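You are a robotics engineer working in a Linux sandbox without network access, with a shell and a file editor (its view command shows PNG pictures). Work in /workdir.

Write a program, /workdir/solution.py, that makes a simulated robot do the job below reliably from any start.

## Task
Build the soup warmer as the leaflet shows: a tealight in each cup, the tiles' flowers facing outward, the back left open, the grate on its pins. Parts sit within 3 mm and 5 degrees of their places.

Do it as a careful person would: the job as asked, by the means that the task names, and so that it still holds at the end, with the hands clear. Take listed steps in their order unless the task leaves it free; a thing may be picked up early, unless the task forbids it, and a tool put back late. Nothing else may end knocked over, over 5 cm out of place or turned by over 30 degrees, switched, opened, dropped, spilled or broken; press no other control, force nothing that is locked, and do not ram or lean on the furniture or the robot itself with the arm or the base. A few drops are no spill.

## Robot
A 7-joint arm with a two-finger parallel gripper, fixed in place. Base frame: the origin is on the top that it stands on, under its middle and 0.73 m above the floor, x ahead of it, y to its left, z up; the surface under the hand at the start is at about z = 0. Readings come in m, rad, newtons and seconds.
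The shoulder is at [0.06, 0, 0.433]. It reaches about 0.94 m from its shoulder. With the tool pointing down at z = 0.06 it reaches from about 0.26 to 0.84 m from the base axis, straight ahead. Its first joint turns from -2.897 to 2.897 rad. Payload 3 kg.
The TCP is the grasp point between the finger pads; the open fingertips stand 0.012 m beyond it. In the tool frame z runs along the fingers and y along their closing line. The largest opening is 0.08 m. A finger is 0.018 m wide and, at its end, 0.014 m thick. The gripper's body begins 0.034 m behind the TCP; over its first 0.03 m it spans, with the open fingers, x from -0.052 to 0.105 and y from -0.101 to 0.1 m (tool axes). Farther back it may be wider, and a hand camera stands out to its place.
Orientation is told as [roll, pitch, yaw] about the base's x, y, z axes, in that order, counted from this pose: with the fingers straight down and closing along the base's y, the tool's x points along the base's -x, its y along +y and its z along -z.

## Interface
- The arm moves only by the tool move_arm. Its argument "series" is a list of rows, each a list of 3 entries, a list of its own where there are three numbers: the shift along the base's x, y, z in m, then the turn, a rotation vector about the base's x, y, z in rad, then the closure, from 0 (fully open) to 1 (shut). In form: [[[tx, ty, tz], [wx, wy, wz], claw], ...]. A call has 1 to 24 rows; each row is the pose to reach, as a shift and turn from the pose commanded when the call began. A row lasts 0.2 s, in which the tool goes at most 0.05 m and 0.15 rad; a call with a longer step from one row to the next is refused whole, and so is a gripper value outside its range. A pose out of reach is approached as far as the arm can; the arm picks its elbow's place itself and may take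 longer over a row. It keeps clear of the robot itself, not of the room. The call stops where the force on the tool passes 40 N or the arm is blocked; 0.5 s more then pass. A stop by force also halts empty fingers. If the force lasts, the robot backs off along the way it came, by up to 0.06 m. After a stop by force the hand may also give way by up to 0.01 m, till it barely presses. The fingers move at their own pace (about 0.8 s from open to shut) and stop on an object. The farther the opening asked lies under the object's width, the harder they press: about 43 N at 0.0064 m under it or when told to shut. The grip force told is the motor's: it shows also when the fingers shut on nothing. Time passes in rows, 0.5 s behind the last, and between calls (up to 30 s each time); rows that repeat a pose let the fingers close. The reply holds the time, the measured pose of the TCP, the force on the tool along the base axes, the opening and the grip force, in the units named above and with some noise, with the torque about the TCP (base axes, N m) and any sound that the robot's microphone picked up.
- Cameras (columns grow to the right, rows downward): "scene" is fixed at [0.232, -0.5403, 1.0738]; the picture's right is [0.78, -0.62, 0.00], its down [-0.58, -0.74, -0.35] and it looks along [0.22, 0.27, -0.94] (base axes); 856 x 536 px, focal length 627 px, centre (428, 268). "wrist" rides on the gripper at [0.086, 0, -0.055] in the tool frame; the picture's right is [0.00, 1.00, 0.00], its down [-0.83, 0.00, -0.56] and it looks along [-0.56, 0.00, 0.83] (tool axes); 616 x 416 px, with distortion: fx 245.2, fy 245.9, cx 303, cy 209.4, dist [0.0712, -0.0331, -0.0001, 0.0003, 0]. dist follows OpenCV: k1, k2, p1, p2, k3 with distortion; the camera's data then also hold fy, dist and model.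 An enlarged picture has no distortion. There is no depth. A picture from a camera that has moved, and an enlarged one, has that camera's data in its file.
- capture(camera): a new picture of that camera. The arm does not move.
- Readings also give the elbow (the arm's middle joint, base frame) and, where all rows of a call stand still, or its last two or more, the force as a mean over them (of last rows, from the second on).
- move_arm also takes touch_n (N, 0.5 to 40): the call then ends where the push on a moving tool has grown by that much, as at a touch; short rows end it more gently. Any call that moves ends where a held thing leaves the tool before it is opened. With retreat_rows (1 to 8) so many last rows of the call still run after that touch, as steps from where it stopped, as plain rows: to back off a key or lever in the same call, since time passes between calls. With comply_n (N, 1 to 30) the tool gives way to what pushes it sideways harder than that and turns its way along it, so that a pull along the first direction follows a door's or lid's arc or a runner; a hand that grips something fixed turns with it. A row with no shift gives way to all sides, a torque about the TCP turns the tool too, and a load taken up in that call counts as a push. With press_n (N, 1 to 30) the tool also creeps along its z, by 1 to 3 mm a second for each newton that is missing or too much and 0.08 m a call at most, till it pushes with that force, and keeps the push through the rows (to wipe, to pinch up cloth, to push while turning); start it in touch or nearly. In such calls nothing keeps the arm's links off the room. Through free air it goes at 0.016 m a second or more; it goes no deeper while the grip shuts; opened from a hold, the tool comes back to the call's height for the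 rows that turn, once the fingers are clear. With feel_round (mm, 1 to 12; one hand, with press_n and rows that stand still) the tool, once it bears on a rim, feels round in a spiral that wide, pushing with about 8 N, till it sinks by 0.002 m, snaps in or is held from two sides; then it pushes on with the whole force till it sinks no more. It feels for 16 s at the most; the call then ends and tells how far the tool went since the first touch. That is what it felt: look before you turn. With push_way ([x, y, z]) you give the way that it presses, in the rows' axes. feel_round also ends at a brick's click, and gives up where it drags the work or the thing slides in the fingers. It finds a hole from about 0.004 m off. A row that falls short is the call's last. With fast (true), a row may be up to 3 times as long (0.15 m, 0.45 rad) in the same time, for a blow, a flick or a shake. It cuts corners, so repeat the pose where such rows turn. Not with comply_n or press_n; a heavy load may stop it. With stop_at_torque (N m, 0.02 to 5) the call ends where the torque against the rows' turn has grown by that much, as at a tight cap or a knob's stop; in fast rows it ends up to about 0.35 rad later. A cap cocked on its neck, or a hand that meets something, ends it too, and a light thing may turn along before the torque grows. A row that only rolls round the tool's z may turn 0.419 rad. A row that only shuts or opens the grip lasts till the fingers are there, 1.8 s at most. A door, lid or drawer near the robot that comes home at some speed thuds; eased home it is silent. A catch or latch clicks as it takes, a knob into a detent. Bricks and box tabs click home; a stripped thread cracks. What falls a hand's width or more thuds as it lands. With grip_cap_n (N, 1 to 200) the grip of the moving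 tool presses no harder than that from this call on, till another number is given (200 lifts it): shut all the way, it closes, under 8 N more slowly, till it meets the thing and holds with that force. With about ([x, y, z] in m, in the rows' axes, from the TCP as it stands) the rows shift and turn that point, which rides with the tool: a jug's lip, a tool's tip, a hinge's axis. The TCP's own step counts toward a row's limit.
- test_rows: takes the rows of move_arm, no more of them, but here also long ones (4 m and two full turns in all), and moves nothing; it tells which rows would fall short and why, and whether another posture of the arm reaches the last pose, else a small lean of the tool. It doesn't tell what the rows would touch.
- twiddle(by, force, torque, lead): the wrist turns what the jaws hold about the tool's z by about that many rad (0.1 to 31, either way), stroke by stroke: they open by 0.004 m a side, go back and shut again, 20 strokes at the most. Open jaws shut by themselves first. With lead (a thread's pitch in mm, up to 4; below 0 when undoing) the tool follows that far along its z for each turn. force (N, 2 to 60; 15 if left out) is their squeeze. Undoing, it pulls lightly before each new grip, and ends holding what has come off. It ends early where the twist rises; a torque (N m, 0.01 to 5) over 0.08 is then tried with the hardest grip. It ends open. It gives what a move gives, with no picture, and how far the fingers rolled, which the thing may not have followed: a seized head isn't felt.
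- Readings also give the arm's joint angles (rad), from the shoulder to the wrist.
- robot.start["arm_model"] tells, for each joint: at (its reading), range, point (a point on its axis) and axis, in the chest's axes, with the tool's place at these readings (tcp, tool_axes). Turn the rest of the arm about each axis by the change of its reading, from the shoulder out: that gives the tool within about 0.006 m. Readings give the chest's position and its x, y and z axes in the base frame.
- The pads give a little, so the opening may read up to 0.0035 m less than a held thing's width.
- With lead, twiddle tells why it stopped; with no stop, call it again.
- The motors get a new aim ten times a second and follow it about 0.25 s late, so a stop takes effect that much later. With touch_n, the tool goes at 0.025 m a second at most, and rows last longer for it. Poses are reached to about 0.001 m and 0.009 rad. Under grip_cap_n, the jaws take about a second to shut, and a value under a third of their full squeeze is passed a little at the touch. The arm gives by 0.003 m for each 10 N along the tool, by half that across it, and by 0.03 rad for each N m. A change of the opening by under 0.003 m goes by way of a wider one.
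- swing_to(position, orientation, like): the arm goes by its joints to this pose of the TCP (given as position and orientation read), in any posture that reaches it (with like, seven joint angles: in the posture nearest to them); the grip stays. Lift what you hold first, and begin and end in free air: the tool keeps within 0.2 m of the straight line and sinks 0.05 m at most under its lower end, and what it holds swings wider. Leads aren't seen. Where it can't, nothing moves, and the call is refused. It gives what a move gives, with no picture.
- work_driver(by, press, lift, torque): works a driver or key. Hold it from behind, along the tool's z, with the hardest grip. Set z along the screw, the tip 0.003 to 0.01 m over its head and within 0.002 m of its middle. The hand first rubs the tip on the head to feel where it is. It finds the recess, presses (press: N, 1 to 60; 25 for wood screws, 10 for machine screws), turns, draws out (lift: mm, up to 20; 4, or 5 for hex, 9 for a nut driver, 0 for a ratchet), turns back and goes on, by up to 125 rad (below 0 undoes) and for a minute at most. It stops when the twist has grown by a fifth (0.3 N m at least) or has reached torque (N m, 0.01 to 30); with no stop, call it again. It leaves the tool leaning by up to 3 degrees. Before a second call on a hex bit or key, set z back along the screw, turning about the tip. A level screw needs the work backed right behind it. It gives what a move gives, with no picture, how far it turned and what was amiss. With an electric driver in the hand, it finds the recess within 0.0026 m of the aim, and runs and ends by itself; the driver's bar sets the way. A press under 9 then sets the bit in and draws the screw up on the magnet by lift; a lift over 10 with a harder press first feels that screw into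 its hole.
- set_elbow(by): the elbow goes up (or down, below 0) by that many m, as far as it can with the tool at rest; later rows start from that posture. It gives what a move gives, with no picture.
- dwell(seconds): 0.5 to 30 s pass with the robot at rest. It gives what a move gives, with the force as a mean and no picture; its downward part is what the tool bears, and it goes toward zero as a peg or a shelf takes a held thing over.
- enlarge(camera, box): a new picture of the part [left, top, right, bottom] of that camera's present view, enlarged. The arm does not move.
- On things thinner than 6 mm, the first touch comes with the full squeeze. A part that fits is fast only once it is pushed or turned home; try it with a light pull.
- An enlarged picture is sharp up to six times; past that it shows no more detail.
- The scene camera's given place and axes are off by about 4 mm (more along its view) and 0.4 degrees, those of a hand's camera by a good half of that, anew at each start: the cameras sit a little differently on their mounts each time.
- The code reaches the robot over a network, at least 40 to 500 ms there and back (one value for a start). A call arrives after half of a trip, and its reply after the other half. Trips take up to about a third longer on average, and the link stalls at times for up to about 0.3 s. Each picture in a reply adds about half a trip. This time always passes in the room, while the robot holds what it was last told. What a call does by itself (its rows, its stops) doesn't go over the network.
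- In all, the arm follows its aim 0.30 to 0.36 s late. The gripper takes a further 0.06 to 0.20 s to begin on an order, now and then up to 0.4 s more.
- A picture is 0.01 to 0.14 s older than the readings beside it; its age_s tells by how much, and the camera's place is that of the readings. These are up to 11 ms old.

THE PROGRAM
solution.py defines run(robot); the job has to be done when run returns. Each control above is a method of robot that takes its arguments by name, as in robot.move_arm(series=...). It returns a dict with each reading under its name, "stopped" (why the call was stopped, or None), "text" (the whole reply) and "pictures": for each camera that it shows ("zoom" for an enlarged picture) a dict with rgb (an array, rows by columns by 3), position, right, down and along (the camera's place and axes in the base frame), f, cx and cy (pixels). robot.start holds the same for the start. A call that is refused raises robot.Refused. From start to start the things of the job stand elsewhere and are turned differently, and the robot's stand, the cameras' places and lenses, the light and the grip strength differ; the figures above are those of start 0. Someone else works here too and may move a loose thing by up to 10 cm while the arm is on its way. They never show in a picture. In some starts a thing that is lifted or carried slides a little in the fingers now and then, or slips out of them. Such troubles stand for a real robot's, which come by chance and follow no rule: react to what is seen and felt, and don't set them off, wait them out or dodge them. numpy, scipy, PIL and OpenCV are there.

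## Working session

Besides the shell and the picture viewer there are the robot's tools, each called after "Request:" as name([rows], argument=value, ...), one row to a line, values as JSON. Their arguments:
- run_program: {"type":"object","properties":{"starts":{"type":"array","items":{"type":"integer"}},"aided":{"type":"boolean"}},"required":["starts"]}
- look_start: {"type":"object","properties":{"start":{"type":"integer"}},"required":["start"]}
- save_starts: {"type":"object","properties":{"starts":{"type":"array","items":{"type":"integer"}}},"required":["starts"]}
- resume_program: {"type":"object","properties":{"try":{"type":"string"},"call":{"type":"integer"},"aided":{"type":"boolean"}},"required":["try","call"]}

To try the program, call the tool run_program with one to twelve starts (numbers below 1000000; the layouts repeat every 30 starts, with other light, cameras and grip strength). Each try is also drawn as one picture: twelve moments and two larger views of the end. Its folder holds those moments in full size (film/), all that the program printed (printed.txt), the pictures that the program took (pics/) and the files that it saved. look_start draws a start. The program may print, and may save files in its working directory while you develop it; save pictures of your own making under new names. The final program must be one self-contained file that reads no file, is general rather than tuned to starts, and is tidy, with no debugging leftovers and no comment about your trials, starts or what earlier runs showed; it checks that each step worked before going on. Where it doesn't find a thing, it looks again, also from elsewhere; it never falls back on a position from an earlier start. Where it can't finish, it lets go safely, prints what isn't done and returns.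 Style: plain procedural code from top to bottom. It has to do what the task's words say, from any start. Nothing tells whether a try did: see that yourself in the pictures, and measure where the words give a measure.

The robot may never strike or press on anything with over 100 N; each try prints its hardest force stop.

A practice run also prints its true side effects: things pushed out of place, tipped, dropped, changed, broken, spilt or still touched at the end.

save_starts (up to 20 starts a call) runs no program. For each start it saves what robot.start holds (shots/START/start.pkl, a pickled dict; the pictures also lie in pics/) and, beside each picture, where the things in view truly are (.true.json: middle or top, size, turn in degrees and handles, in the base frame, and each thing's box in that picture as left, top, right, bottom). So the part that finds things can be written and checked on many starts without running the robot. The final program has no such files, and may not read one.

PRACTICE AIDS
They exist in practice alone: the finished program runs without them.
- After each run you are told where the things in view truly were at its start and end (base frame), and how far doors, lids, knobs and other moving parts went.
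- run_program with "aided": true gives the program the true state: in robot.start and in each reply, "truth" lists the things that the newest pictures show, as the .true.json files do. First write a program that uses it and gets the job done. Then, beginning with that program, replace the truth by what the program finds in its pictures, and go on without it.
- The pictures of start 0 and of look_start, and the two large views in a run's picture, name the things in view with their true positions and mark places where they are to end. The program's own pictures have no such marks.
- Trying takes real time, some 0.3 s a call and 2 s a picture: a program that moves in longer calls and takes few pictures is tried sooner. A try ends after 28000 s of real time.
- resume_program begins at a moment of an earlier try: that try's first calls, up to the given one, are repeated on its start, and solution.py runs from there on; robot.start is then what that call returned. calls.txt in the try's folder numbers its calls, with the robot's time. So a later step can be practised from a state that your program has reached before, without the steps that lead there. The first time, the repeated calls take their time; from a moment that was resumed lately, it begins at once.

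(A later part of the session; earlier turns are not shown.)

```bash
cd /workdir && cat src/3_arm.py src/4_plan.py
```

```text
# ---------------------------------------------------------------- the arm

def learn_arm(start):
    model, chest = start["arm_model"], np.array(start["chest position"])
    hand = frame(chest + model["tcp"])
    hand[:3, :3] = np.array(model["tool_axes"]).T * [-1, 1, -1]
    world["arm"] = dict(at=np.array(model["at"]), range=np.array(model["range"]), hand=hand,
                        axes=np.array(model["axis"]), points=chest + model["point"])


def arm_chain(joints):
    """For rows of joint angles: the hand's poses, and the joints' axes and places."""
    arm = world["arm"]
    pose, axes, points = np.tile(np.eye(4), (len(joints), 1, 1)), [], []
    for angles, axis, point in zip((joints - arm["at"]).T, arm["axes"], arm["points"]):
        axes.append(pose[:, :3, :3] @ axis)
        points.append(pose[:, :3, :3] @ point + pose[:, :3, 3])
        turn = np.tile(np.eye(4), (len(joints), 1, 1))
        turn[:, :3, :3] = Rotation.from_rotvec(np.outer(angles, axis)).as_matrix()
        turn[:, :3, 3] = point - turn[:, :3, :3] @ point
        pose = pose @ turn
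    return pose @ arm["hand"], np.stack(axes, 1), np.stack(points, 1)


def polar(poses):
    """Bearing and distance from the shoulder, and the hand's twist against that bearing."""
    offset = poses[..., :2, 3] - world["arm"]["points"][0, :2]
    bearing = np.arctan2(offset[..., 1], offset[..., 0])
    middle = -world["arm"]["range"][6].mean()
    twist = (heading(poses) - bearing - middle + np.pi) % (2 * np.pi) - np.pi + middle
    return bearing, np.linalg.norm(offset, axis=-1), twist


def postures(poses):
    """Joint angles for hand poses, and how near the arm is to its limits (inf: out of reach)."""
    low, high = world["arm"]["range"].T
    bearing, _, twist = polar(poses)
    joints = np.tile([0, 0.4, 0, 2.0, 0, 0.7, 0], (len(poses), 1))
    joints[:, 0], joints[:, 6] = bearing, -twist
    for count in range(36):
        hands, axes, points = arm_chain(joints)
        turn = Rotation.from_matrix(poses[:, :3, :3] @ hands[:, :3, :3].transpose(0, 2, 1)).as_rotvec()
        miss = np.c_[poses[:, :3, 3] - hands[:, :3, 3], 0.3 * turn]
        slopes = np.dstack([np.cross(axes, hands[:, None, :3, 3] - points), 0.3 * axes])
        drift = -0.1 * joints * [0, 0, 1, 0, 1, 0, 0] * (count < 24)
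        rest = miss - (slopes * drift[..., None]).sum(1)
        damped = slopes.transpose(0, 2, 1) @ slopes + 4e-4 * np.eye(6)
        step = (slopes @ np.linalg.solve(damped, rest[..., None]))[..., 0] + drift
        step /= np.maximum(1, np.abs(step).max(1, keepdims=True) / 0.4)
        joints = np.clip(joints + step, low + [0, 0, 0, 0.4, 0, 0, 0], high)
    spare = np.minimum(joints - low - [0, 0, 0, 0.4, 0, 0, 0], high - joints)
    strain = (np.maximum(0.4 - spare, 0) ** 2).sum(1) * 12 + 0.1 * joints[:, 4] ** 2
    reached = (np.linalg.norm(miss, axis=1) < MM) & (spare.min(1) > 0.02)
    return joints, np.where(reached, strain, np.inf)


def note(reply):
    """Takes in the readings of a reply."""
    world["hand"] = frame(reply["position"], *reply["orientation"][::-1])
    world["gap"] = reply["finger_gap"]
    if world["held"]:
        world["held"]["pose"] = world["hand"] @ world["hold"]
    return reply


def rows_to(poses):
    return [[*(part.tolist() for part in difference(pose, world["hand"])), world["claw"]] for pose in poses]


def follow(waypoints, stride=40 * MM, settle=2, **options):
    """Moves the hand through poses in short rows. Tells why it stopped early, or gives None."""
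    poses, last = [], world["hand"]
    for waypoint in waypoints:
        shift, turn = difference(waypoint, last)
        count = int(max(np.linalg.norm(shift) / stride, np.linalg.norm(turn) / 0.12)) + 1
        for share in np.arange(1, count + 1) / count:
            poses.append(shifted(turned(last, share * turn), *share * shift))
        last = waypoint
    while poses:
        batch, poses = poses[:20], poses[20:]
        series = rows_to(batch + batch[-1:] * (0 if poses else settle))
        stopped = note(world["robot"].move_arm(series=series, **options))["stopped"]
        if stopped or apart(world["hand"], batch[-1]) > 8 * MM:
            return stopped or "fell short"
    return None


def settle_at(pose, tolerance=0.25 * MM):
    """Corrects a pose that is nearly reached until the readings agree with it."""
    for _ in range(6):
        shift, turn = difference(pose, world["hand"])
        if np.linalg.norm(shift * [1, 1, 0.4]) < tolerance and np.linalg.norm(turn) < tolerance / 0.07:
            break
        if follow([pose], 10 * MM):
            break


def set_gap(width, **options):
    world["claw"] = float(np.clip(1 - width / 0.08, 0, 1))
    note(world["robot"].move_arm(series=rows_to([world["hand"]] * 3), **options))


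def in_reach(waypoints):
    """Asks the robot whether the hand can go through these poses."""
    series = rows_to([waypoints[k] for k in np.unique(np.linspace(0, len(waypoints) - 1, 24).round().astype(int))])
    return "would fall short" not in world["robot"].test_rows(series=series)


# ---------------------------------------------------------------- keeping clear

def surface_points(solids, spacing):
    points = []
    for middle, half, is_round in solids:
        counts = np.ceil(2 * half / spacing).astype(int) + 1
        grid = np.stack(np.meshgrid(*[np.linspace(-1, 1, count) for count in counts]), -1).reshape(-1, 3)
        grid = grid[np.abs(grid).max(1) > 0.999]
        if is_round:
            grid[:, :2] /= np.maximum(1, np.linalg.norm(grid[:, :2], axis=1, keepdims=True))
        points.append(middle + half * grid)
    return np.vstack(points)


def height_map(without=None):
    """The height of what stands on the table, but for one part."""
    heights = np.zeros_like(world["ground"])
    bodies = [corners(PLINTH)] + [apply(part["pose"], corners(solid)) for part in world["parts"]
                                  if part is not without for solid in KINDS[part["kind"]]["solids"]]
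    for body in sorted(bodies, key=lambda body: body[:, 2].max()):
        paint(heights, cells(body), float(body[:, 2].max()))
    return np.maximum.reduce([heights, world["ground"], world["holders"], world["tall"]])


def headroom(heights, poses, points):
    """For each pose, how far the lowest of these points is above the map."""
    placed = points @ poses[:, :3, :3].transpose(0, 2, 1) + poses[:, None, :3, 3]
    return (placed[..., 2] - lookup(heights, placed)).min(1)


def crowding(heights, poses, gap):
    """How close the hand comes to things at these poses (inf: it would touch them)."""
    fingers, body = surface_points(finger_solids(gap), 7 * MM), surface_points(HAND, 14 * MM)
    cost = np.zeros(len(poses))
    for margin, penalty in ((2, np.inf), (4, 2.0), (8, 0.6), (16, 0.15)):
        live = np.isfinite(cost)
        close = headroom(cv2.dilate(heights, disc(margin * MM)), poses[live], fingers) < 0.8 * MM
        close |= headroom(cv2.dilate(heights, disc((margin + 4) * MM)), poses[live], body) < (2 + margin / 2) * MM
        cost[live] += np.where(close, penalty, 0)
    return cost


def pose_costs(heights, poses, gap):
    """How awkward these hand poses are for the arm and for what stands around (inf: impossible)."""
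    cost = crowding(heights, poses, gap) + 2 * tilt(poses) ** 2
    live = np.isfinite(cost)
    if live.any():
        joints, strain = postures(poses[live])
        elbow, wrist = arm_chain(joints)[2][:, [3, 5]].transpose(1, 0, 2)
        links = np.stack([wrist + (elbow - wrist) * share for share in (0, 0.2, 0.4, 0.6)], 1)
        room = (links[..., 2] - lookup(cv2.dilate(heights, np.ones((55, 55), np.uint8)), links)).min(1)
        cost[live] += np.where(room > 70 * MM, strain, np.inf)
    return cost


def route(start, goal, load=None, hold=None):
    """Waypoints that lead up from start, across above everything on the way, and down to goal."""
    ends = np.array([start, goal])
    _, radius, twist = polar(ends)
    pitch, roll = Rotation.from_matrix(ends[:, :3, :3]).as_euler("xyz")[:, 1::-1].T
    count = int(max(apart(start, goal) / (18 * MM), abs(twist[1] - twist[0]) / 0.055,
                    np.linalg.norm(difference(goal, start)[1]) / 0.055)) // 2 * 2 + 3
    poses = np.linspace(start, goal, count)
    bearing, distance, _ = polar(poses)
    outward = np.maximum(min(0.3, *radius) - distance, 0)
    poses[:, :2, 3] += outward[:, None] * np.c_[np.cos(bearing), np.sin(bearing)]
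    angles = np.c_[np.linspace(*roll, count), np.linspace(*pitch, count), bearing + np.linspace(*twist, count)]
    poses[:, :3, :3] = Rotation.from_euler("xyz", angles).as_matrix()
    points = surface_points(finger_solids(0.08) + HAND, 20 * MM)
    if load:
        points = np.vstack([points, apply(hold, surface_points(KINDS[load["kind"]]["solids"], 20 * MM))])
    heights = np.maximum(cv2.dilate(height_map(load), disc(20 * MM)), 85 * MM)
    needed = poses[:, 2, 3] - headroom(heights, poses, points) + 12 * MM
    level = np.minimum(np.maximum.accumulate(needed), np.maximum.accumulate(needed[::-1])[::-1])
    poses[:, 2, 3] = ndimage.maximum_filter1d(np.maximum(level, poses[:, 2, 3]), 5 if needed.max() > 0.25 else 1)
    return [*poses[::2], goal]


def travel(goal):
    """Goes to a pose above the table. Tells whether the hand is there."""
    return follow(route(world["hand"], goal, world["held"], world["hold"]), settle=3) is None


# ---------------------------------------------------------------- looking

def look():
    return cover_tall_things(make_view(world["robot"].capture(camera="wrist")["pictures"]["wrist"]))


def look_closely(points):
    """An enlarged picture of the part of the view that holds these points."""
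    lens = world["lens"]
    pixels = project(lens, points, world["hand"] @ inv(lens["hand_in_camera"]) @ world["mount"])
    low, high = np.clip(pixels.min(0), 0, lens["size"]), np.clip(pixels.max(0), 0, lens["size"])
    size = lens["size"] * np.clip(((high - low + 24) / lens["size"]).max(), 1 / 6, 0.95)
    corner = np.clip((low + high - size) / 2, 0, lens["size"] - size)
    area = [int(value) for value in (*corner, *(corner + size))]
    return make_view(world["robot"].enlarge(camera="wrist", box=area)["pictures"]["zoom"])


def viewpoint(target, bearing, slope, distance):
    """The hand's pose that sets the camera a distance from a target, looking down at a slope."""
    sight = frame(yaw=bearing, pitch=slope)[:3, 0]
    hand = frame(yaw=bearing, pitch=slope - 62 * DEG)
    eye = inv(world["lens"]["hand_in_camera"])[:3, 3]
    return shifted(hand, *(target - distance * sight - hand[:3, :3] @ eye))


def look_from(target, bearing, slope, distance):
    """Goes to the easiest of the viewpoints near the one asked for. Tells whether it got there."""
    changes = [(turn, tip, more) for turn in (0, -15, 15, -30, 30) for tip in (0, -12, 12) for more in (0, 0.04)]
    poses = np.array([viewpoint(target, bearing + turn * DEG, slope + tip * DEG, distance + more)
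                      for turn, tip, more in changes])
    heights = np.maximum(height_map(world["held"]), 90 * MM)
    cost = pose_costs(heights, poses, 0.08) + np.abs(changes) @ [0.02, 0.04, 10]
    for best in np.argsort(cost)[:3]:
        if np.isfinite(cost[best]) and in_reach(route(world["hand"], poses[best])):
            return travel(poses[best])
    return False


# ---------------------------------------------------------------- choosing grips

# For each kind: its width between the fingers, the opening to come and go with, how deep it enters
# its seat, and how far above its seat it may be let go (all in mm).
HANDLING = {
    "cup": dict(width=44.4, gap=58, depth=4, drop=0),
    "tealight": dict(width=38, gap=52, depth=8.5, drop=3),
    "post": dict(width=20, gap=36, depth=11, drop=0),
    "tile": dict(width=4, gap=22, depth=54, drop=0),
    "grate": dict(width=8, gap=19, depth=8, drop=0),
}
SLOTS = {
    "cup": [frame((x * MM, y * MM, 16 * MM)) for x, y in RECESSES],
    "tealight": [frame((x * MM, y * MM, 24.5 * MM)) for x, y in RECESSES],
    "post": [frame((x * MM, y * MM, 36.5 * MM)) for x, y in SOCKETS],
    "tile": [frame(yaw=yaw * DEG) @ frame((0, -65 * MM, 36 * MM)) for yaw in (0, 90, -90)],
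    "grate": [frame((0, 0, 69.5 * MM))],
}


def grip_at(height, pitch, depth, yaw=0):
    """The hand's pose on a part: the pads meet its axis at a height, this far from their tips."""
    return frame((0, 0, height * MM), yaw * DEG, pitch * DEG) @ frame((0, 0, (12 - depth) * MM))


def grips(kind):
    leans = np.array([0, 10, -10, 18, -18, 26, -26])
    corner = 5 * np.cos(leans * DEG) + 9 * np.abs(np.sin(leans * DEG))
    if kind == "cup":
        return [grip_at(low - 2.5, lean, 5) for lean, low in zip(leans, corner)]
    if kind == "tealight":
        return [grip_at(low - 1, lean, 5) for lean, low in zip(leans, corner)]
    if kind == "post":
        steep = [side * lean for side in (1, -1) for lean in (35, 42, 48, 56, 64, 70, 80, 90)]
        return [grip_at(15, lean, 6) for lean in leans] + [grip_at(12, lean, 2) for lean in steep]
    if kind == "tile":
        return [grip_at(10, lean, 6, yaw) for lean in leans for yaw in (0, 180)]
    return [grip_at(low - 5, lean, 5, 90) for lean, low in zip(leans, corner)]


def alike(kind, pose):
    count = KINDS[kind]["alike"]
    return [pose @ frame(yaw=k * 2 * np.pi / count) for k in range(count)]


def hand_options(part, poses, holds, lift=0.0):
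    """Hand poses (by grip and part pose) with their costs."""
    hands = shifted(np.array(poses)[None] @ np.array(holds)[:, None], z=lift)
    costs = pose_costs(height_map(part), hands.reshape(-1, 4, 4), HANDLING[part["kind"]]["gap"] * MM)
    return hands, costs.reshape(hands.shape[:2])


def plan_moves(part, targets):
    """Ways to take a part to one of the targets, the best first: cost, grip and hand poses."""
    kind, holds = part["kind"], grips(part["kind"])
    picks, pick_costs = hand_options(part, alike(kind, part["pose"]), holds)
    usable = np.isfinite(pick_costs).any(1)
    if not usable.any():
        return []
    picks, pick_costs, holds = picks[usable], pick_costs[usable], np.array(holds)[usable]
    ends = [pose for target in targets for pose in alike(kind, target)]
    places, place_costs = hand_options(part, ends, holds, HANDLING[kind]["drop"] * MM)
    twists = np.abs(polar(picks)[2][:, :, None] - polar(places)[2][:, None])
    costs = pick_costs[:, :, None] + place_costs[:, None] + 0.04 * twists
    plans = []
    while len(plans) < 6 and np.isfinite(costs.min()):
        grip, pick, place = np.unravel_index(costs.argmin(), costs.shape)
        plans.append(dict(cost=costs.min(), part=part, grip=inv(part["pose"]) @ picks[grip, pick],
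                          place=places[grip, place], target=place // KINDS[kind]["alike"]))
        costs[grip, pick] += 0.7
        costs[grip, :, place] += 0.7
    return plans


def free_spots(part):
    """Poses in which a part can be set down on the open table, to be gripped anew."""
    taken = cv2.dilate((height_map(part) > 0).astype(np.uint8), disc(2 * MM))
    room = cv2.distanceTransform(1 - taken, cv2.DIST_L2, 5) * CELL
    offset = MAP_POINTS - world["arm"]["points"][0, :2]
    score = np.minimum(room, 0.13) - 0.25 * np.abs(np.linalg.norm(offset, axis=2) - 0.5)
    score -= 0.03 * np.linalg.norm(MAP_POINTS - part["pose"][:2, 3], axis=2)
    spot = np.unravel_index(score.argmax(), score.shape)
    bearing = np.arctan2(*offset[spot][::-1])
    poses = [frame(yaw=bearing)]
    if part["kind"] == "post":
        poses += [frame(yaw=bearing + turn * DEG, pitch=-90 * DEG) for turn in (0, 35, -35)]
    return [shifted(pose, *MAP_POINTS[spot], height_under(part["kind"], pose)) for pose in poses]
```

```bash
cd /workdir && cat src/5_job.py dev/dbg.py dev/lib.py
```

```text
# ---------------------------------------------------------------- finding things

SURVEY = [(1.5, 0.3, 0.45), (0.75, 0.3, 0.45), (0, 0.3, 0.45), (-0.8, 0.3, 0.4),
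          (-0.6, 0.54, 0.2), (0, 0.54, 0.2), (0.6, 0.54, 0.2)]
LOOSE = ("grate", "post", "cup", "tile", "tealight")


def base():
    return parts_of("base")[0]


def survey(round_number):
    """Pictures of the whole table from high up; each round takes them from other places."""
    shift, twist = [(0, 0), (0.3, 1.2), (-0.3, -1.0)][round_number % 3]
    views = []
    for bearing, radius, pitch in SURVEY:
        place = world["arm"]["points"][0] + radius * frame(yaw=bearing + shift)[:3, 0]
        travel(frame((*place[:2], 0.42), bearing + shift + twist, 0.3 if twist else pitch))
        views.append(make_view(world["robot"].capture(camera="wrist")["pictures"]["wrist"]))
    return views


def move_base(pose):
    for part in world["parts"]:
        if part["slot"] is not None:
            part["pose"] = pose @ inv(base()["pose"]) @ part["pose"]
    base()["pose"] = pose


def calibrate():
    """Measures the base from several sides, and with it how the camera sits on the hand."""
    views, middle = [], base()["pose"][:3, 3] + [0, 0, 11 * MM]
    for turn, slope, distance in ((0, 55, 0.26), (-80, 65, 0.2), (90, 75, 0.22), (170, 55, 0.24)):
        if look_from(middle, polar(base()["pose"])[0] + turn * DEG, slope * DEG, distance):
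            views.append(look_closely(apply(base()["pose"], extent("base"))))
    if len(views) < 2:
        return False
    pose = base()["pose"]
    for reach in (6 * MM, 2 * MM):
        pose, share = fit(base(), views, pose, [0.01, 0.01, 0.02 * MM, 2e-4, 2e-4, 0.1] + [3 * MM] * 3 + [0.01] * 3, reach)
    move_base(pose)
    return share > 0.75


def find_missing(kind, views):
    """Looks for the missing parts of a kind in these pictures, then closely where they hint at one."""
    doubts = discover(kind, views)
    if kind == "tile":
        doubts = [part["pose"][:2, 3] for part in parts_of(kind) if part["slot"] is None][:1] + doubts
    for near in doubts[:3]:
        if len(parts_of(kind)) >= KINDS[kind]["count"]:
            break
        target = np.array([*near, 25 * MM])
        bearing = polar(frame(target))[0]
        for tile in parts_of("tile") if kind == "tile" else ():
            bearing = heading(tile["pose"]) + 90 * DEG if tile["slot"] is None else bearing
        discover(kind, [look() for turn in (-25, 25) if look_from(target, bearing + turn * DEG, 58 * DEG, 0.24)] or views)


def get_bearings():
    """Maps the table, calibrates the camera and finds the parts. Tells whether the base was found."""
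    for round_number in range(3):
        views = survey(round_number)
        learn_wood(views)
        map_mats(views)
        world.update(parts=[], tall=np.zeros_like(world["tall"]))
        discover("base", views)
        map_tall_things(views)
        if parts_of("base") and calibrate():
            map_mats(views)
            map_holders(views)
            map_tall_things(views)
            views = [cover_tall_things(view) for view in views]
            for kind in LOOSE:
                discover(kind, views)
            for kind in LOOSE:
                find_missing(kind, views)
            return True
        world["mount"] = np.eye(4)
    return False


def take_stock(view):
    """Brings the loose parts up to date with a picture."""
    for part in list(world["parts"]):
        if part["kind"] != "base" and part["slot"] is None and part is not world["held"]:
            if colour_share(part, [view], part["pose"], ["wood", "blue"]) > 0.5:
                forget(part)
    for kind in LOOSE:
        discover(kind, [view])


def known(part):
    return any(other is part for other in world["parts"])


def measure(part, views):
    """Refines the pose of a resting part. Tells whether it is still there."""
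    lean = 4 * DEG if part["kind"] in ("cup", "tealight") and len(views) > 1 else 0.3 * DEG
    rise = 2 * MM if len(views) > 1 else 0.3 * MM
    pose, share = fit(part, views, part["pose"], [4 * MM, 4 * MM, rise, lean, lean, 6 * DEG], 4 * MM)
    if share < 0.55:
        pose = locate(part, views, part["pose"][:2, 3], 25 * MM)
    if pose is not None:
        part["pose"] = pose
    return pose is not None


# ---------------------------------------------------------------- picking and placing

def open_slots(kind):
    return [k for k in range(len(SLOTS[kind])) if all(part["slot"] != k for part in parts_of(kind))]


def seat(kind, slot):
    return base()["pose"] @ SLOTS[kind][slot]


def first_in_reach(plans):
    for plan in sorted(plans, key=lambda plan: plan["cost"])[:12]:
        part, pick = plan["part"], plan["part"]["pose"] @ plan["grip"]
        above = shifted(plan["place"], z=(HANDLING[part["kind"]]["depth"] + 40) * MM)
        way = route(world["hand"], pick)
        onward = route(pick, above, part, inv(plan["grip"]))
        if in_reach(way[::3] + way[-2:] + onward[:1] + onward[1::3] + [above, plan["place"]]):
            return plan
    return None


def choose(kind):
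    """The next part of a kind to take, and how; one that can't go straight in is set down first."""
    loose = [part for part in parts_of(kind) if part["slot"] is None]
    targets = [seat(kind, slot) for slot in open_slots(kind)]
    plans = [dict(plan, cost=plan["cost"] - 8 * (tilt(part["pose"]) > 1) + 3 * part.get("failures", 0))
             for part in loose for plan in plan_moves(part, targets)]
    plan = first_in_reach(plans)
    for part in loose:
        if plan is None:
            spots = free_spots(part)
            plan = first_in_reach([dict(plan, spots=spots) for plan in plan_moves(part, spots)])
    return plan


def holding():
    return world["held"] and abs(world["gap"] / MM - HANDLING[world["held"]["kind"]]["width"] + 1.2) < 3


def lower(distance, stride, force):
    """Lowers the hand until it touches something. Tells whether it did."""
    return follow([shifted(world["hand"], z=-distance)], stride, touch_n=force) is not None


def pick_up(plan):
    """Looks at a part from above and again from close by, grips it and lifts it."""
    part, kind = plan["part"], plan["part"]["kind"]
    set_gap(HANDLING[kind]["gap"] * MM)
    planned, views = part["pose"], []
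    top = planned[2, 3] + height_under(kind, planned)
    for clearance in (75 * MM, 22 * MM):
        hover = part["pose"] @ plan["grip"]
        hover[2, 3] = top + clearance
        if not (follow([hover], settle=3) is None if views else travel(hover)):
            return False
        if not views:
            take_stock(look())
        views.append(look_closely(apply(part["pose"], extent(kind) + 6 * MM * np.sign(extent(kind)))))
        if not known(part):
            return False
        if not measure(part, views):
            forget(part)
            take_stock(look())
            return False
        if apart(part["pose"], planned) > 8 * MM or np.linalg.norm(difference(part["pose"], planned)[1]) > 10 * DEG:
            return False
    pick = part["pose"] @ plan["grip"]
    if not np.isfinite(crowding(height_map(part), pick[None], HANDLING[kind]["gap"] * MM)[0]):
        return False
    settle_at(shifted(pick, z=world["hand"][2, 3] - pick[2, 3]), 0.5 * MM)
    if follow([pick], 4 * MM, touch_n=6) and apart(world["hand"], pick) > 2 * MM:
        follow([shifted(world["hand"], z=40 * MM)])
        part["failures"] = part.get("failures", 0) + 1
        return False
    settle_at(pick, 0.4 * MM)
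    hold = inv(plan["grip"])
    hold[[0, 2], 3] = (inv(world["hand"]) @ part["pose"])[[0, 2], 3]
    set_gap(0)
    world.update(held=part, hold=hold)
    if not holding():
        part["failures"] = part.get("failures", 0) + 1
        let_go()
        return False
    follow([shifted(world["hand"], z=16 * MM)], 8 * MM, settle=0)
    return True


def let_go():
    """Opens the fingers and lifts them clear."""
    part, world["held"] = world["held"], None
    set_gap(HANDLING[part["kind"]]["gap"] * MM)
    follow([shifted(world["hand"], z=30 * MM), shifted(world["hand"], z=70 * MM)], 20 * MM, settle=3)


def measure_hold(view):
    """Measures how the part sits in the fingers, where it may have slid."""
    part = world["held"]
    sigma = [3 * MM, 0.3 * MM, 3 * MM, 0.5 * DEG, 6 * DEG, 0.5 * DEG]
    pose, share = fit(part, [view], view["hand"] @ world["hold"], sigma, 3 * MM, view["hand"])
    if share > 0.5:
        world["hold"], part["pose"] = inv(view["hand"]) @ pose, pose
    return share > 0.5


def check_base(view):
    """Keeps track of the base. Tells whether it is in sight."""
    pose, share = fit(base(), [view], base()["pose"], [3 * MM, 3 * MM, 0.02 * MM, 2e-4, 2e-4, 0.03], 3 * MM)
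    if share > 0.6 and apart(pose, base()["pose"]) < 0.7 * MM:
        return True
    pose = locate(base(), [view], base()["pose"][:2, 3], 0.12)
    if pose is not None:
        move_base(pose)
    return pose is not None


def best_place(targets):
    """For the part as it is held: the target to take, and the part's pose there."""
    part = world["held"]
    ends = [pose for target in targets for pose in alike(part["kind"], target)]
    hands, costs = hand_options(part, ends, [inv(world["hold"])], (HANDLING[part["kind"]]["drop"] + 1) * MM)
    moves = [difference(hand, world["hand"]) for hand in hands[0]]
    costs = costs[0] + [30 * np.linalg.norm(shift[:2]) + 4 * np.linalg.norm(turn) for shift, turn in moves]
    best = costs.argmin()
    return (best // KINDS[part["kind"]]["alike"], ends[best]) if np.isfinite(costs[best]) else (None, None)


def put_in(plan):
    """Carries the held part to its seat, lines it up by sight and lowers it by touch."""
    part, kind = plan["part"], plan["part"]["kind"]
    depth, drop, slots = HANDLING[kind]["depth"] * MM, HANDLING[kind]["drop"] * MM, open_slots(kind)
    travel(shifted(plan["place"], z=depth + 40 * MM))
    for attempt in range(10):
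        if not holding():
            return False
        check_base(look())
        measure_hold(look_closely(apply(part["pose"], 1.3 * extent(kind))))
        index, target = best_place([seat(kind, slot) for slot in slots])
        if target is None:
            return False
        place = target @ inv(world["hold"])
        ready = shifted(place, z=depth + (11 if kind == "tile" else 3) * MM)
        shift, turn = difference(ready, world["hand"])
        if np.linalg.norm(shift[:2]) > 6 * MM or np.linalg.norm(turn) > 5 * DEG:
            travel(shifted(place, z=depth + 40 * MM))
            continue
        if np.linalg.norm(shift) > 1 * MM or np.linalg.norm(turn) > 1 * DEG:
            follow([shifted(ready, z=-shift[2])], settle=0)
            follow([ready], 15 * MM)
            settle_at(ready)
            continue
        settle_at(ready)
        lower(world["hand"][2, 3] - place[2, 3] + 1.5 * MM, 1 * MM, 4)
        if holding() and world["hand"][2, 3] - place[2, 3] < drop + 1.5 * MM:
            let_go()
            part.update(slot=slots[index], pose=target)
            measure(part, [look_closely(apply(target, 1.3 * extent(kind)))])
            return True
        follow([ready], 10 * MM)
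    return False


def set_down(spots):
    """Sets the held part down on the open table."""
    part = world["held"]
    _, target = best_place(spots)
    place = (spots[0] if target is None else target) @ inv(world["hold"])
    travel(shifted(place, z=20 * MM))
    lower(24 * MM, 2 * MM, 4)
    let_go()


def run(robot):
    empty = np.zeros(MAP_POINTS.shape[:2], np.float32)
    world.update(robot=robot, parts=[], held=None, hold=None, claw=0.0, mount=np.eye(4),
                 ground=empty, holders=empty, tall=empty + 0.3)
    note(robot.start)
    learn_arm(robot.start)
    learn_lens(robot.start["pictures"]["wrist"])
    if not get_bearings():
        print("Nothing is done: the base was not found.")
        return
    searches = 0
    for _ in range(30):
        kind = next((kind for kind in SLOTS if open_slots(kind)), None)
        if kind is None or searches > 2:
            break
        plan = choose(kind)
        if plan is None:
            views = [cover_tall_things(view) for view in survey(searches)]
            searches += 1
            find_missing(kind, views)
        elif pick_up(plan) and ("spots" in plan or not put_in(plan)):
            if holding():
                set_down(plan.get("spots") or free_spots(plan["part"]))
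            else:
                forget(world["held"])
                let_go()
                take_stock(look())
    follow([shifted(world["hand"], z=0.1)])
    for kind in SLOTS:
        if open_slots(kind):
            print(f"Not done: {len(open_slots(kind))} of {len(SLOTS[kind])} {kind}s are not in place.")


# ================================================================ debug wrappers (dev builds only)
import pickle, time, traceback
np.set_printoptions(precision=2, suppress=True, linewidth=220)
DBG = dict(log=[], truth=[], n=0, depth=0, fits=[], t=0, tr={}, pics={})
def log(*a):
    DBG["log"].append("%3d %s%s" % (DBG["n"], " " * DBG["depth"], " ".join(str(x) for x in a)))
def fmt(p): return "(%.1f %.1f %.1f y%.1f t%.1f)" % (*(p[:3, 3] * 1000), heading(p) / DEG, tilt(p) / DEG)
def fmt6(a, b):
    d = inv(b) @ a
    return "[%.2f %.2f %.2f | %.1f %.1f %.1f]" % (*(d[:3, 3] * 1000), *(Rotation.from_matrix(d[:3, :3]).as_rotvec() / DEG))
def vs_truth(kind, pose):
    ts = [t for t in DBG["truth"] if kind in t["name"]]
    if not ts: return ""
    t = min(ts, key=lambda t: np.linalg.norm(t["centre"] - pose[:3, 3]))
    per = 360 if kind == "base" else 360 / KINDS[kind]["alike"]
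    return "E(%.1f %.1f %.1f y%.0f t%d)" % (*((pose[:3, 3] - t["centre"]) * 1000), 0 if per == 15 else (heading(pose) / DEG - t["yaw"] + per / 2) % per - per / 2, t["tilt"])
class Spy:
    def __init__(self, robot): self.r = robot; self.start = robot.start; self.Refused = robot.Refused
    def __getattr__(self, name):
        f = getattr(self.r, name)
        def call(**k):
            DBG["n"] += 1
            r = f(**k)
            if r.get("truth"):
                DBG["truth"] = r["truth"]
            if name in ("capture", "enlarge"):
                DBG["pic"] = DBG["n"]; DBG["tr"][DBG["n"]] = r.get("truth")
            if name == "test_rows" and "would fall short" in r: log("TEST", str(r["would fall short"])[:160])
            if name == "move_arm":
                opts = {a: b for a, b in k.items() if a != "series"}
                if r["stopped"] or "sound" in r["text"] or "short" in r["text"] or np.linalg.norm(r["force"]) > 4:
                    extra = [l for l in r["text"].split("\n") if l.split(":")[0] not in ("t", "position", "orientation", "force", "torque", "finger_gap", "grip_force", "joint angles", "elbow", "chest position", "chest axes", "joints allow a turn about the tool's z of")]
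                    log("MOVE", opts, "z%.1f" % (r["position"][2] * 1000), "F", r["force"], "T", r["torque"], "gap", r["finger_gap"], " / ".join(extra)[:230])
                DBG["q"] = r["joint angles"]; DBG["t"] = r["t"]
            return r
        return call
def wrap(name, before=None, after=None):
    f = globals()[name]
    def g(*a, **k):
        s = before(*a, **k) if before else None
        DBG["depth"] += 1
        try: r = f(*a, **k)
        finally: DBG["depth"] -= 1
        if after: after(r, s, *a, **k)
        return r
    globals()[name] = g
def _view(r, s, picture):
    r["n"] = DBG["pic"]; r["held"] = world["held"] and (world["held"]["kind"], world["held"]["pose"])
    DBG["pics"][DBG["pic"]] = dict({k: v for k, v in picture.items() if k != "rgb"}, gap=world["gap"], held=r["held"])
wrap("make_view", after=_view)
def _fit(r, s, part, views, pose, sigma, reach=3 * MM, pivot=None):
    DBG["fits"].append(dict(kind=part["kind"], views=[v["n"] for v in views], pose=pose, sigma=sigma, reach=reach, pivot=pivot, out=r, mount=s, n=DBG["n"],
                            others=[(p["kind"], p["pose"]) for p in world["parts"] if p is not part]))
    if len(views) < 7:
        log("fit#%d" % (len(DBG["fits"]) - 1), part["kind"], "%.2f" % r[1], fmt6(*((r[0], pose) if pivot is None else (inv(pivot) @ r[0] @ inv(pose) @ pivot, np.eye(4)))), vs_truth(part["kind"], r[0]), "hold" if pivot is not None else "")
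wrap("fit", lambda *a, **k: world["mount"], _fit)
def _bear(r, s):
    log("mount", fmt6(world["mount"], np.eye(4)))
    DBG["truth"] = list({tuple(t["centre"]): t for n in sorted(DBG["tr"]) for t in DBG["tr"][n] or []}.values())
    log("parts", len(world["parts"]), " ".join(p["kind"][:2] + vs_truth(p["kind"], p["pose"]) for p in world["parts"]))
    DBG["world0"] = pickle.loads(pickle.dumps({k: v for k, v in world.items() if k != "robot"}))
wrap("get_bearings", after=_bear)
wrap("choose", after=lambda r, s, kind: log("CHOOSE", kind, r and "cost %.1f part %s hand %s -> %s %s" % (r["cost"], fmt(r["part"]["pose"]), fmt(r["part"]["pose"] @ r["grip"]), fmt(r["place"]), "SPOT" * ("spots" in r)), "t%d" % DBG["t"], np.array(DBG["q"])))
for _name in ("pick_up", "put_in"):
    wrap(_name, after=lambda r, s, plan, _name=_name: log(_name.upper(), r, "gap %.1f" % (world["gap"] * 1000)))
wrap("forget", lambda part: log("FORGET", part["kind"], fmt(part["pose"])))
wrap("set_down", lambda *a: log("SET_DOWN"))
wrap("survey", lambda *a: log("SURVEY", *a))
wrap("move_base", lambda pose: log("MOVE_BASE", fmt6(pose, base()["pose"])))
wrap("settle_at", lambda *a, **k: DBG["n"], lambda r, s, pose, *a: DBG["n"] - s > 2 and log("settle", DBG["n"] - s, fmt6(world["hand"], pose)))
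wrap("lower", lambda *a, **k: world["hand"], lambda r, s, distance, *a, **k: log("lower", r, "left %.1f" % ((distance - s[2, 3] + world["hand"][2, 3]) * 1000), "drift", (world["hand"][:2, 3] - s[:2, 3]) * 1000))
_run = run
def run(robot):
    t0 = time.process_time()
    try:
        _run(Spy(robot))
    except Exception:
        log(traceback.format_exc()); print(traceback.format_exc()[-500:])
    log("END cpu %.0f t %.0f" % (time.process_time() - t0, DBG["t"]))
    open("log.txt", "w").write("\n".join(DBG["log"]) + "\n")
    pickle.dump({k: DBG.get(k) for k in ("fits", "pics", "tr", "world0")}, open("dbg.pkl", "wb"))
import pickle,glob,sys,time,json,os
for f in sorted(glob.glob('/workdir/src/*.py')): exec(compile(open(f).read(),f,'exec'))
np.set_printoptions(precision=1,suppress=True,linewidth=200)
def load_survey(n):
    d=glob.glob(f'/workdir/runs/00[78]_start{n}')[0]
    D=pickle.load(open(d+'/D.pkl','rb'))
    T=list({tuple(x['centre']):x for _,_,t in D for x in t}.values())
    world.clear(); world.update(mount=np.eye(4),gap=0.08,held=None,hold=None,parts=[],tall=np.zeros(MAP_POINTS.shape[:2],np.float32))
    views=[]; st=pickle.load(open(f'/workdir/shots/{n}/start.pkl','rb')); note(st); learn_arm(st); learn_lens(st['pictures']['wrist'])
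    for c,(p,R),_ in D:
        H=np.eye(4); H[:3,:3]=R@np.diag([-1,1,-1]); H[:3,3]=p; world['hand']=H; views.append(make_view(c)); views[-1]['rgb']=rgb_of(views[-1])
    return views,T
def rgb_of(v): return (np.clip(cv2.cvtColor(v['lab'],cv2.COLOR_Lab2RGB),0,1)*255).astype(np.uint8)
COL=dict(wood=(90,70,40),blue=(0,0,255),slate=(0,200,200),white=(255,255,255),black=(0,120,0),copper=(255,80,0),gold=(255,255,0),pink=(255,0,255))
def classes(v):
    im=np.zeros(v['lab'].shape,np.uint8)
    for k,c in COL.items(): im[shows(v,k)]=c
    return im
def save(ims,cols,name='/workdir/v/a.png',scale=1):
    ims=[cv2.resize(i,None,fx=scale,fy=scale,interpolation=cv2.INTER_AREA if scale<1 else cv2.INTER_CUBIC) for i in ims]
    h=max(i.shape[0] for i in ims); w=max(i.shape[1] for i in ims)
    M=np.zeros((-(-len(ims)//cols)*h,cols*w,3),np.uint8)
    for k,i in enumerate(ims): M[k//cols*h:k//cols*h+i.shape[0],k%cols*w:k%cols*w+i.shape[1]]=i
    cv2.imwrite(name,M[...,::-1])
def truth_pose(t):
    return frame(t['centre'],yaw=t['yaw']*DEG)
def draw_part(im,part,pose,v,col=(0,255,0),sc=1):
    pts,tan,o=visible_edges(part,pose,v)
    if len(pts):
        for u,oo in zip(project(v,apply(pose,pts)),o):
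            cv2.circle(im,tuple(np.round((u+.5)*sc*16-8).astype(int)),10,col if oo else (255,0,255),-1,cv2.LINE_AA,4)
def crop(v,part,poses,r=0.06,size=300):
    c=project(v,poses[0][:3,3]); h=r*pixels_per_metre(v,poses[0][:3,3]); sc=size/(2*h)
    M=np.array([[sc,0,size/2-sc*c[0]],[0,sc,size/2-sc*c[1]]]); im=cv2.warpAffine(rgb_of(v),M,(size,size),flags=cv2.INTER_CUBIC)
    for pose,col in zip(poses,[(0,255,0),(255,0,0),(0,0,255)]):
        pts,tan,o=visible_edges(part,pose,v)
        if len(pts):
            for u,oo in zip(project(v,apply(pose,pts)),o):
                cv2.circle(im,tuple(np.round(((u-c)*sc+size/2)*16).astype(int)),16 if oo else 6,col,-1,cv2.LINE_AA,4)
    return im
import copy
def load_run(name):
    global RUN,D
    RUN=glob.glob(f'/workdir/runs/{name}*')[0]; D=pickle.load(open(RUN+'/dbg.pkl','rb'))
    world.clear(); world.update(copy.deepcopy(D['world0'])); return D
def get_view(n,tall=False):
    f=sorted([g for g in glob.glob(f'{RUN}/pics/*.png') if '/000_' not in g],key=lambda g:int(g.split('/')[-1].split('_')[0]))[sorted(D['pics']).index(n)]; meta=D['pics'][n]
    world['gap']=meta['gap']; keep=world['held']
    world['held']=meta['held'] and dict(kind=meta['held'][0],pose=meta['held'][1])
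    v=make_view(dict(meta,rgb=cv2.imread(f)[...,::-1].copy())); world['held']=keep; v['n']=n
    return cover_tall_things(v) if tall else v
def get_fit(k):
    F=D['fits'][k]; world['mount']=F['mount']; world['parts']=[dict(kind=a,pose=b,slot=None) for a,b in F['others']]
    return dict(kind=F['kind'],pose=F['pose'],slot=None),[get_view(n) for n in F['views']],F
def overlay(v,part,poses):
    im=rgb_of(v).copy()
    for p,c in zip(poses,[(0,255,0),(255,0,0),(0,0,255)]): draw_part(im,part,p,v,c)
    return im
def truth_of(n,kind,near):
    ts=[t for t in D['tr'][n] or [] if kind in t['name']]
    return min(ts,key=lambda t:np.linalg.norm(t['centre']-near[:3,3])) if ts else None
```

```bash
cd /workdir && ls runs runs/009_start9 | head -50 && ls runs/009_start9/film && wc runs/009_start9/log.txt && grep -n -i "left the tool\|slid\|sound" runs/009_start9/log.txt | head -20; cat runs/009_start9/calls.txt | head -20
```

```text
runs:
002_start1
004_start6
005_start18
007_start0
008_start12
008_start13
008_start14
008_start17
008_start21
008_start24
008_start9
009_start9

runs/009_start9:
calls.txt
dbg.pkl
film
film.png
log.txt
pics
printed.txt
solution.py
00_0s.png
01_63s.png
02_141s.png
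03_226s.png
04_352s.png
05_545s.png
06_747s.png
07_972s.png
08_1197s.png
09_1472s.png
10_1816s.png
11_2146s.png
  810 14233 73214 runs/009_start9/log.txt
56:102  MOVE {} z35.3 F [-0.3, -0.3, 0.2] T [-0.02, 0.0, -0.01] gap 0.0 stopped in row 3: the held thing left the tool; the commanded pose is now the measured one
516:768  MOVE {} z154.5 F [-0.6, 0.1, 0.1] T [0.01, -0.01, 0.01] gap 0.0 heard: thud / stops so far: 12, the hardest at 66 N / stopped in row 11: the held thing left the tool; the commanded pose is now the measured one
1 4.9 s move_arm
2 6.9 s move_arm
3 7.2 s capture
4 11.1 s move_arm
5 11.5 s capture
6 15.1 s move_arm
7 15.4 s capture
8 19.3 s move_arm
9 19.7 s capture
10 23.6 s move_arm
11 24.0 s capture
12 28.0 s move_arm
13 28.4 s capture
14 32.4 s move_arm
15 32.8 s capture
16 37.0 s test_rows
17 41.6 s move_arm
18 41.9 s enlarge
19 42.7 s test_rows
20 47.3 s move_arm
```

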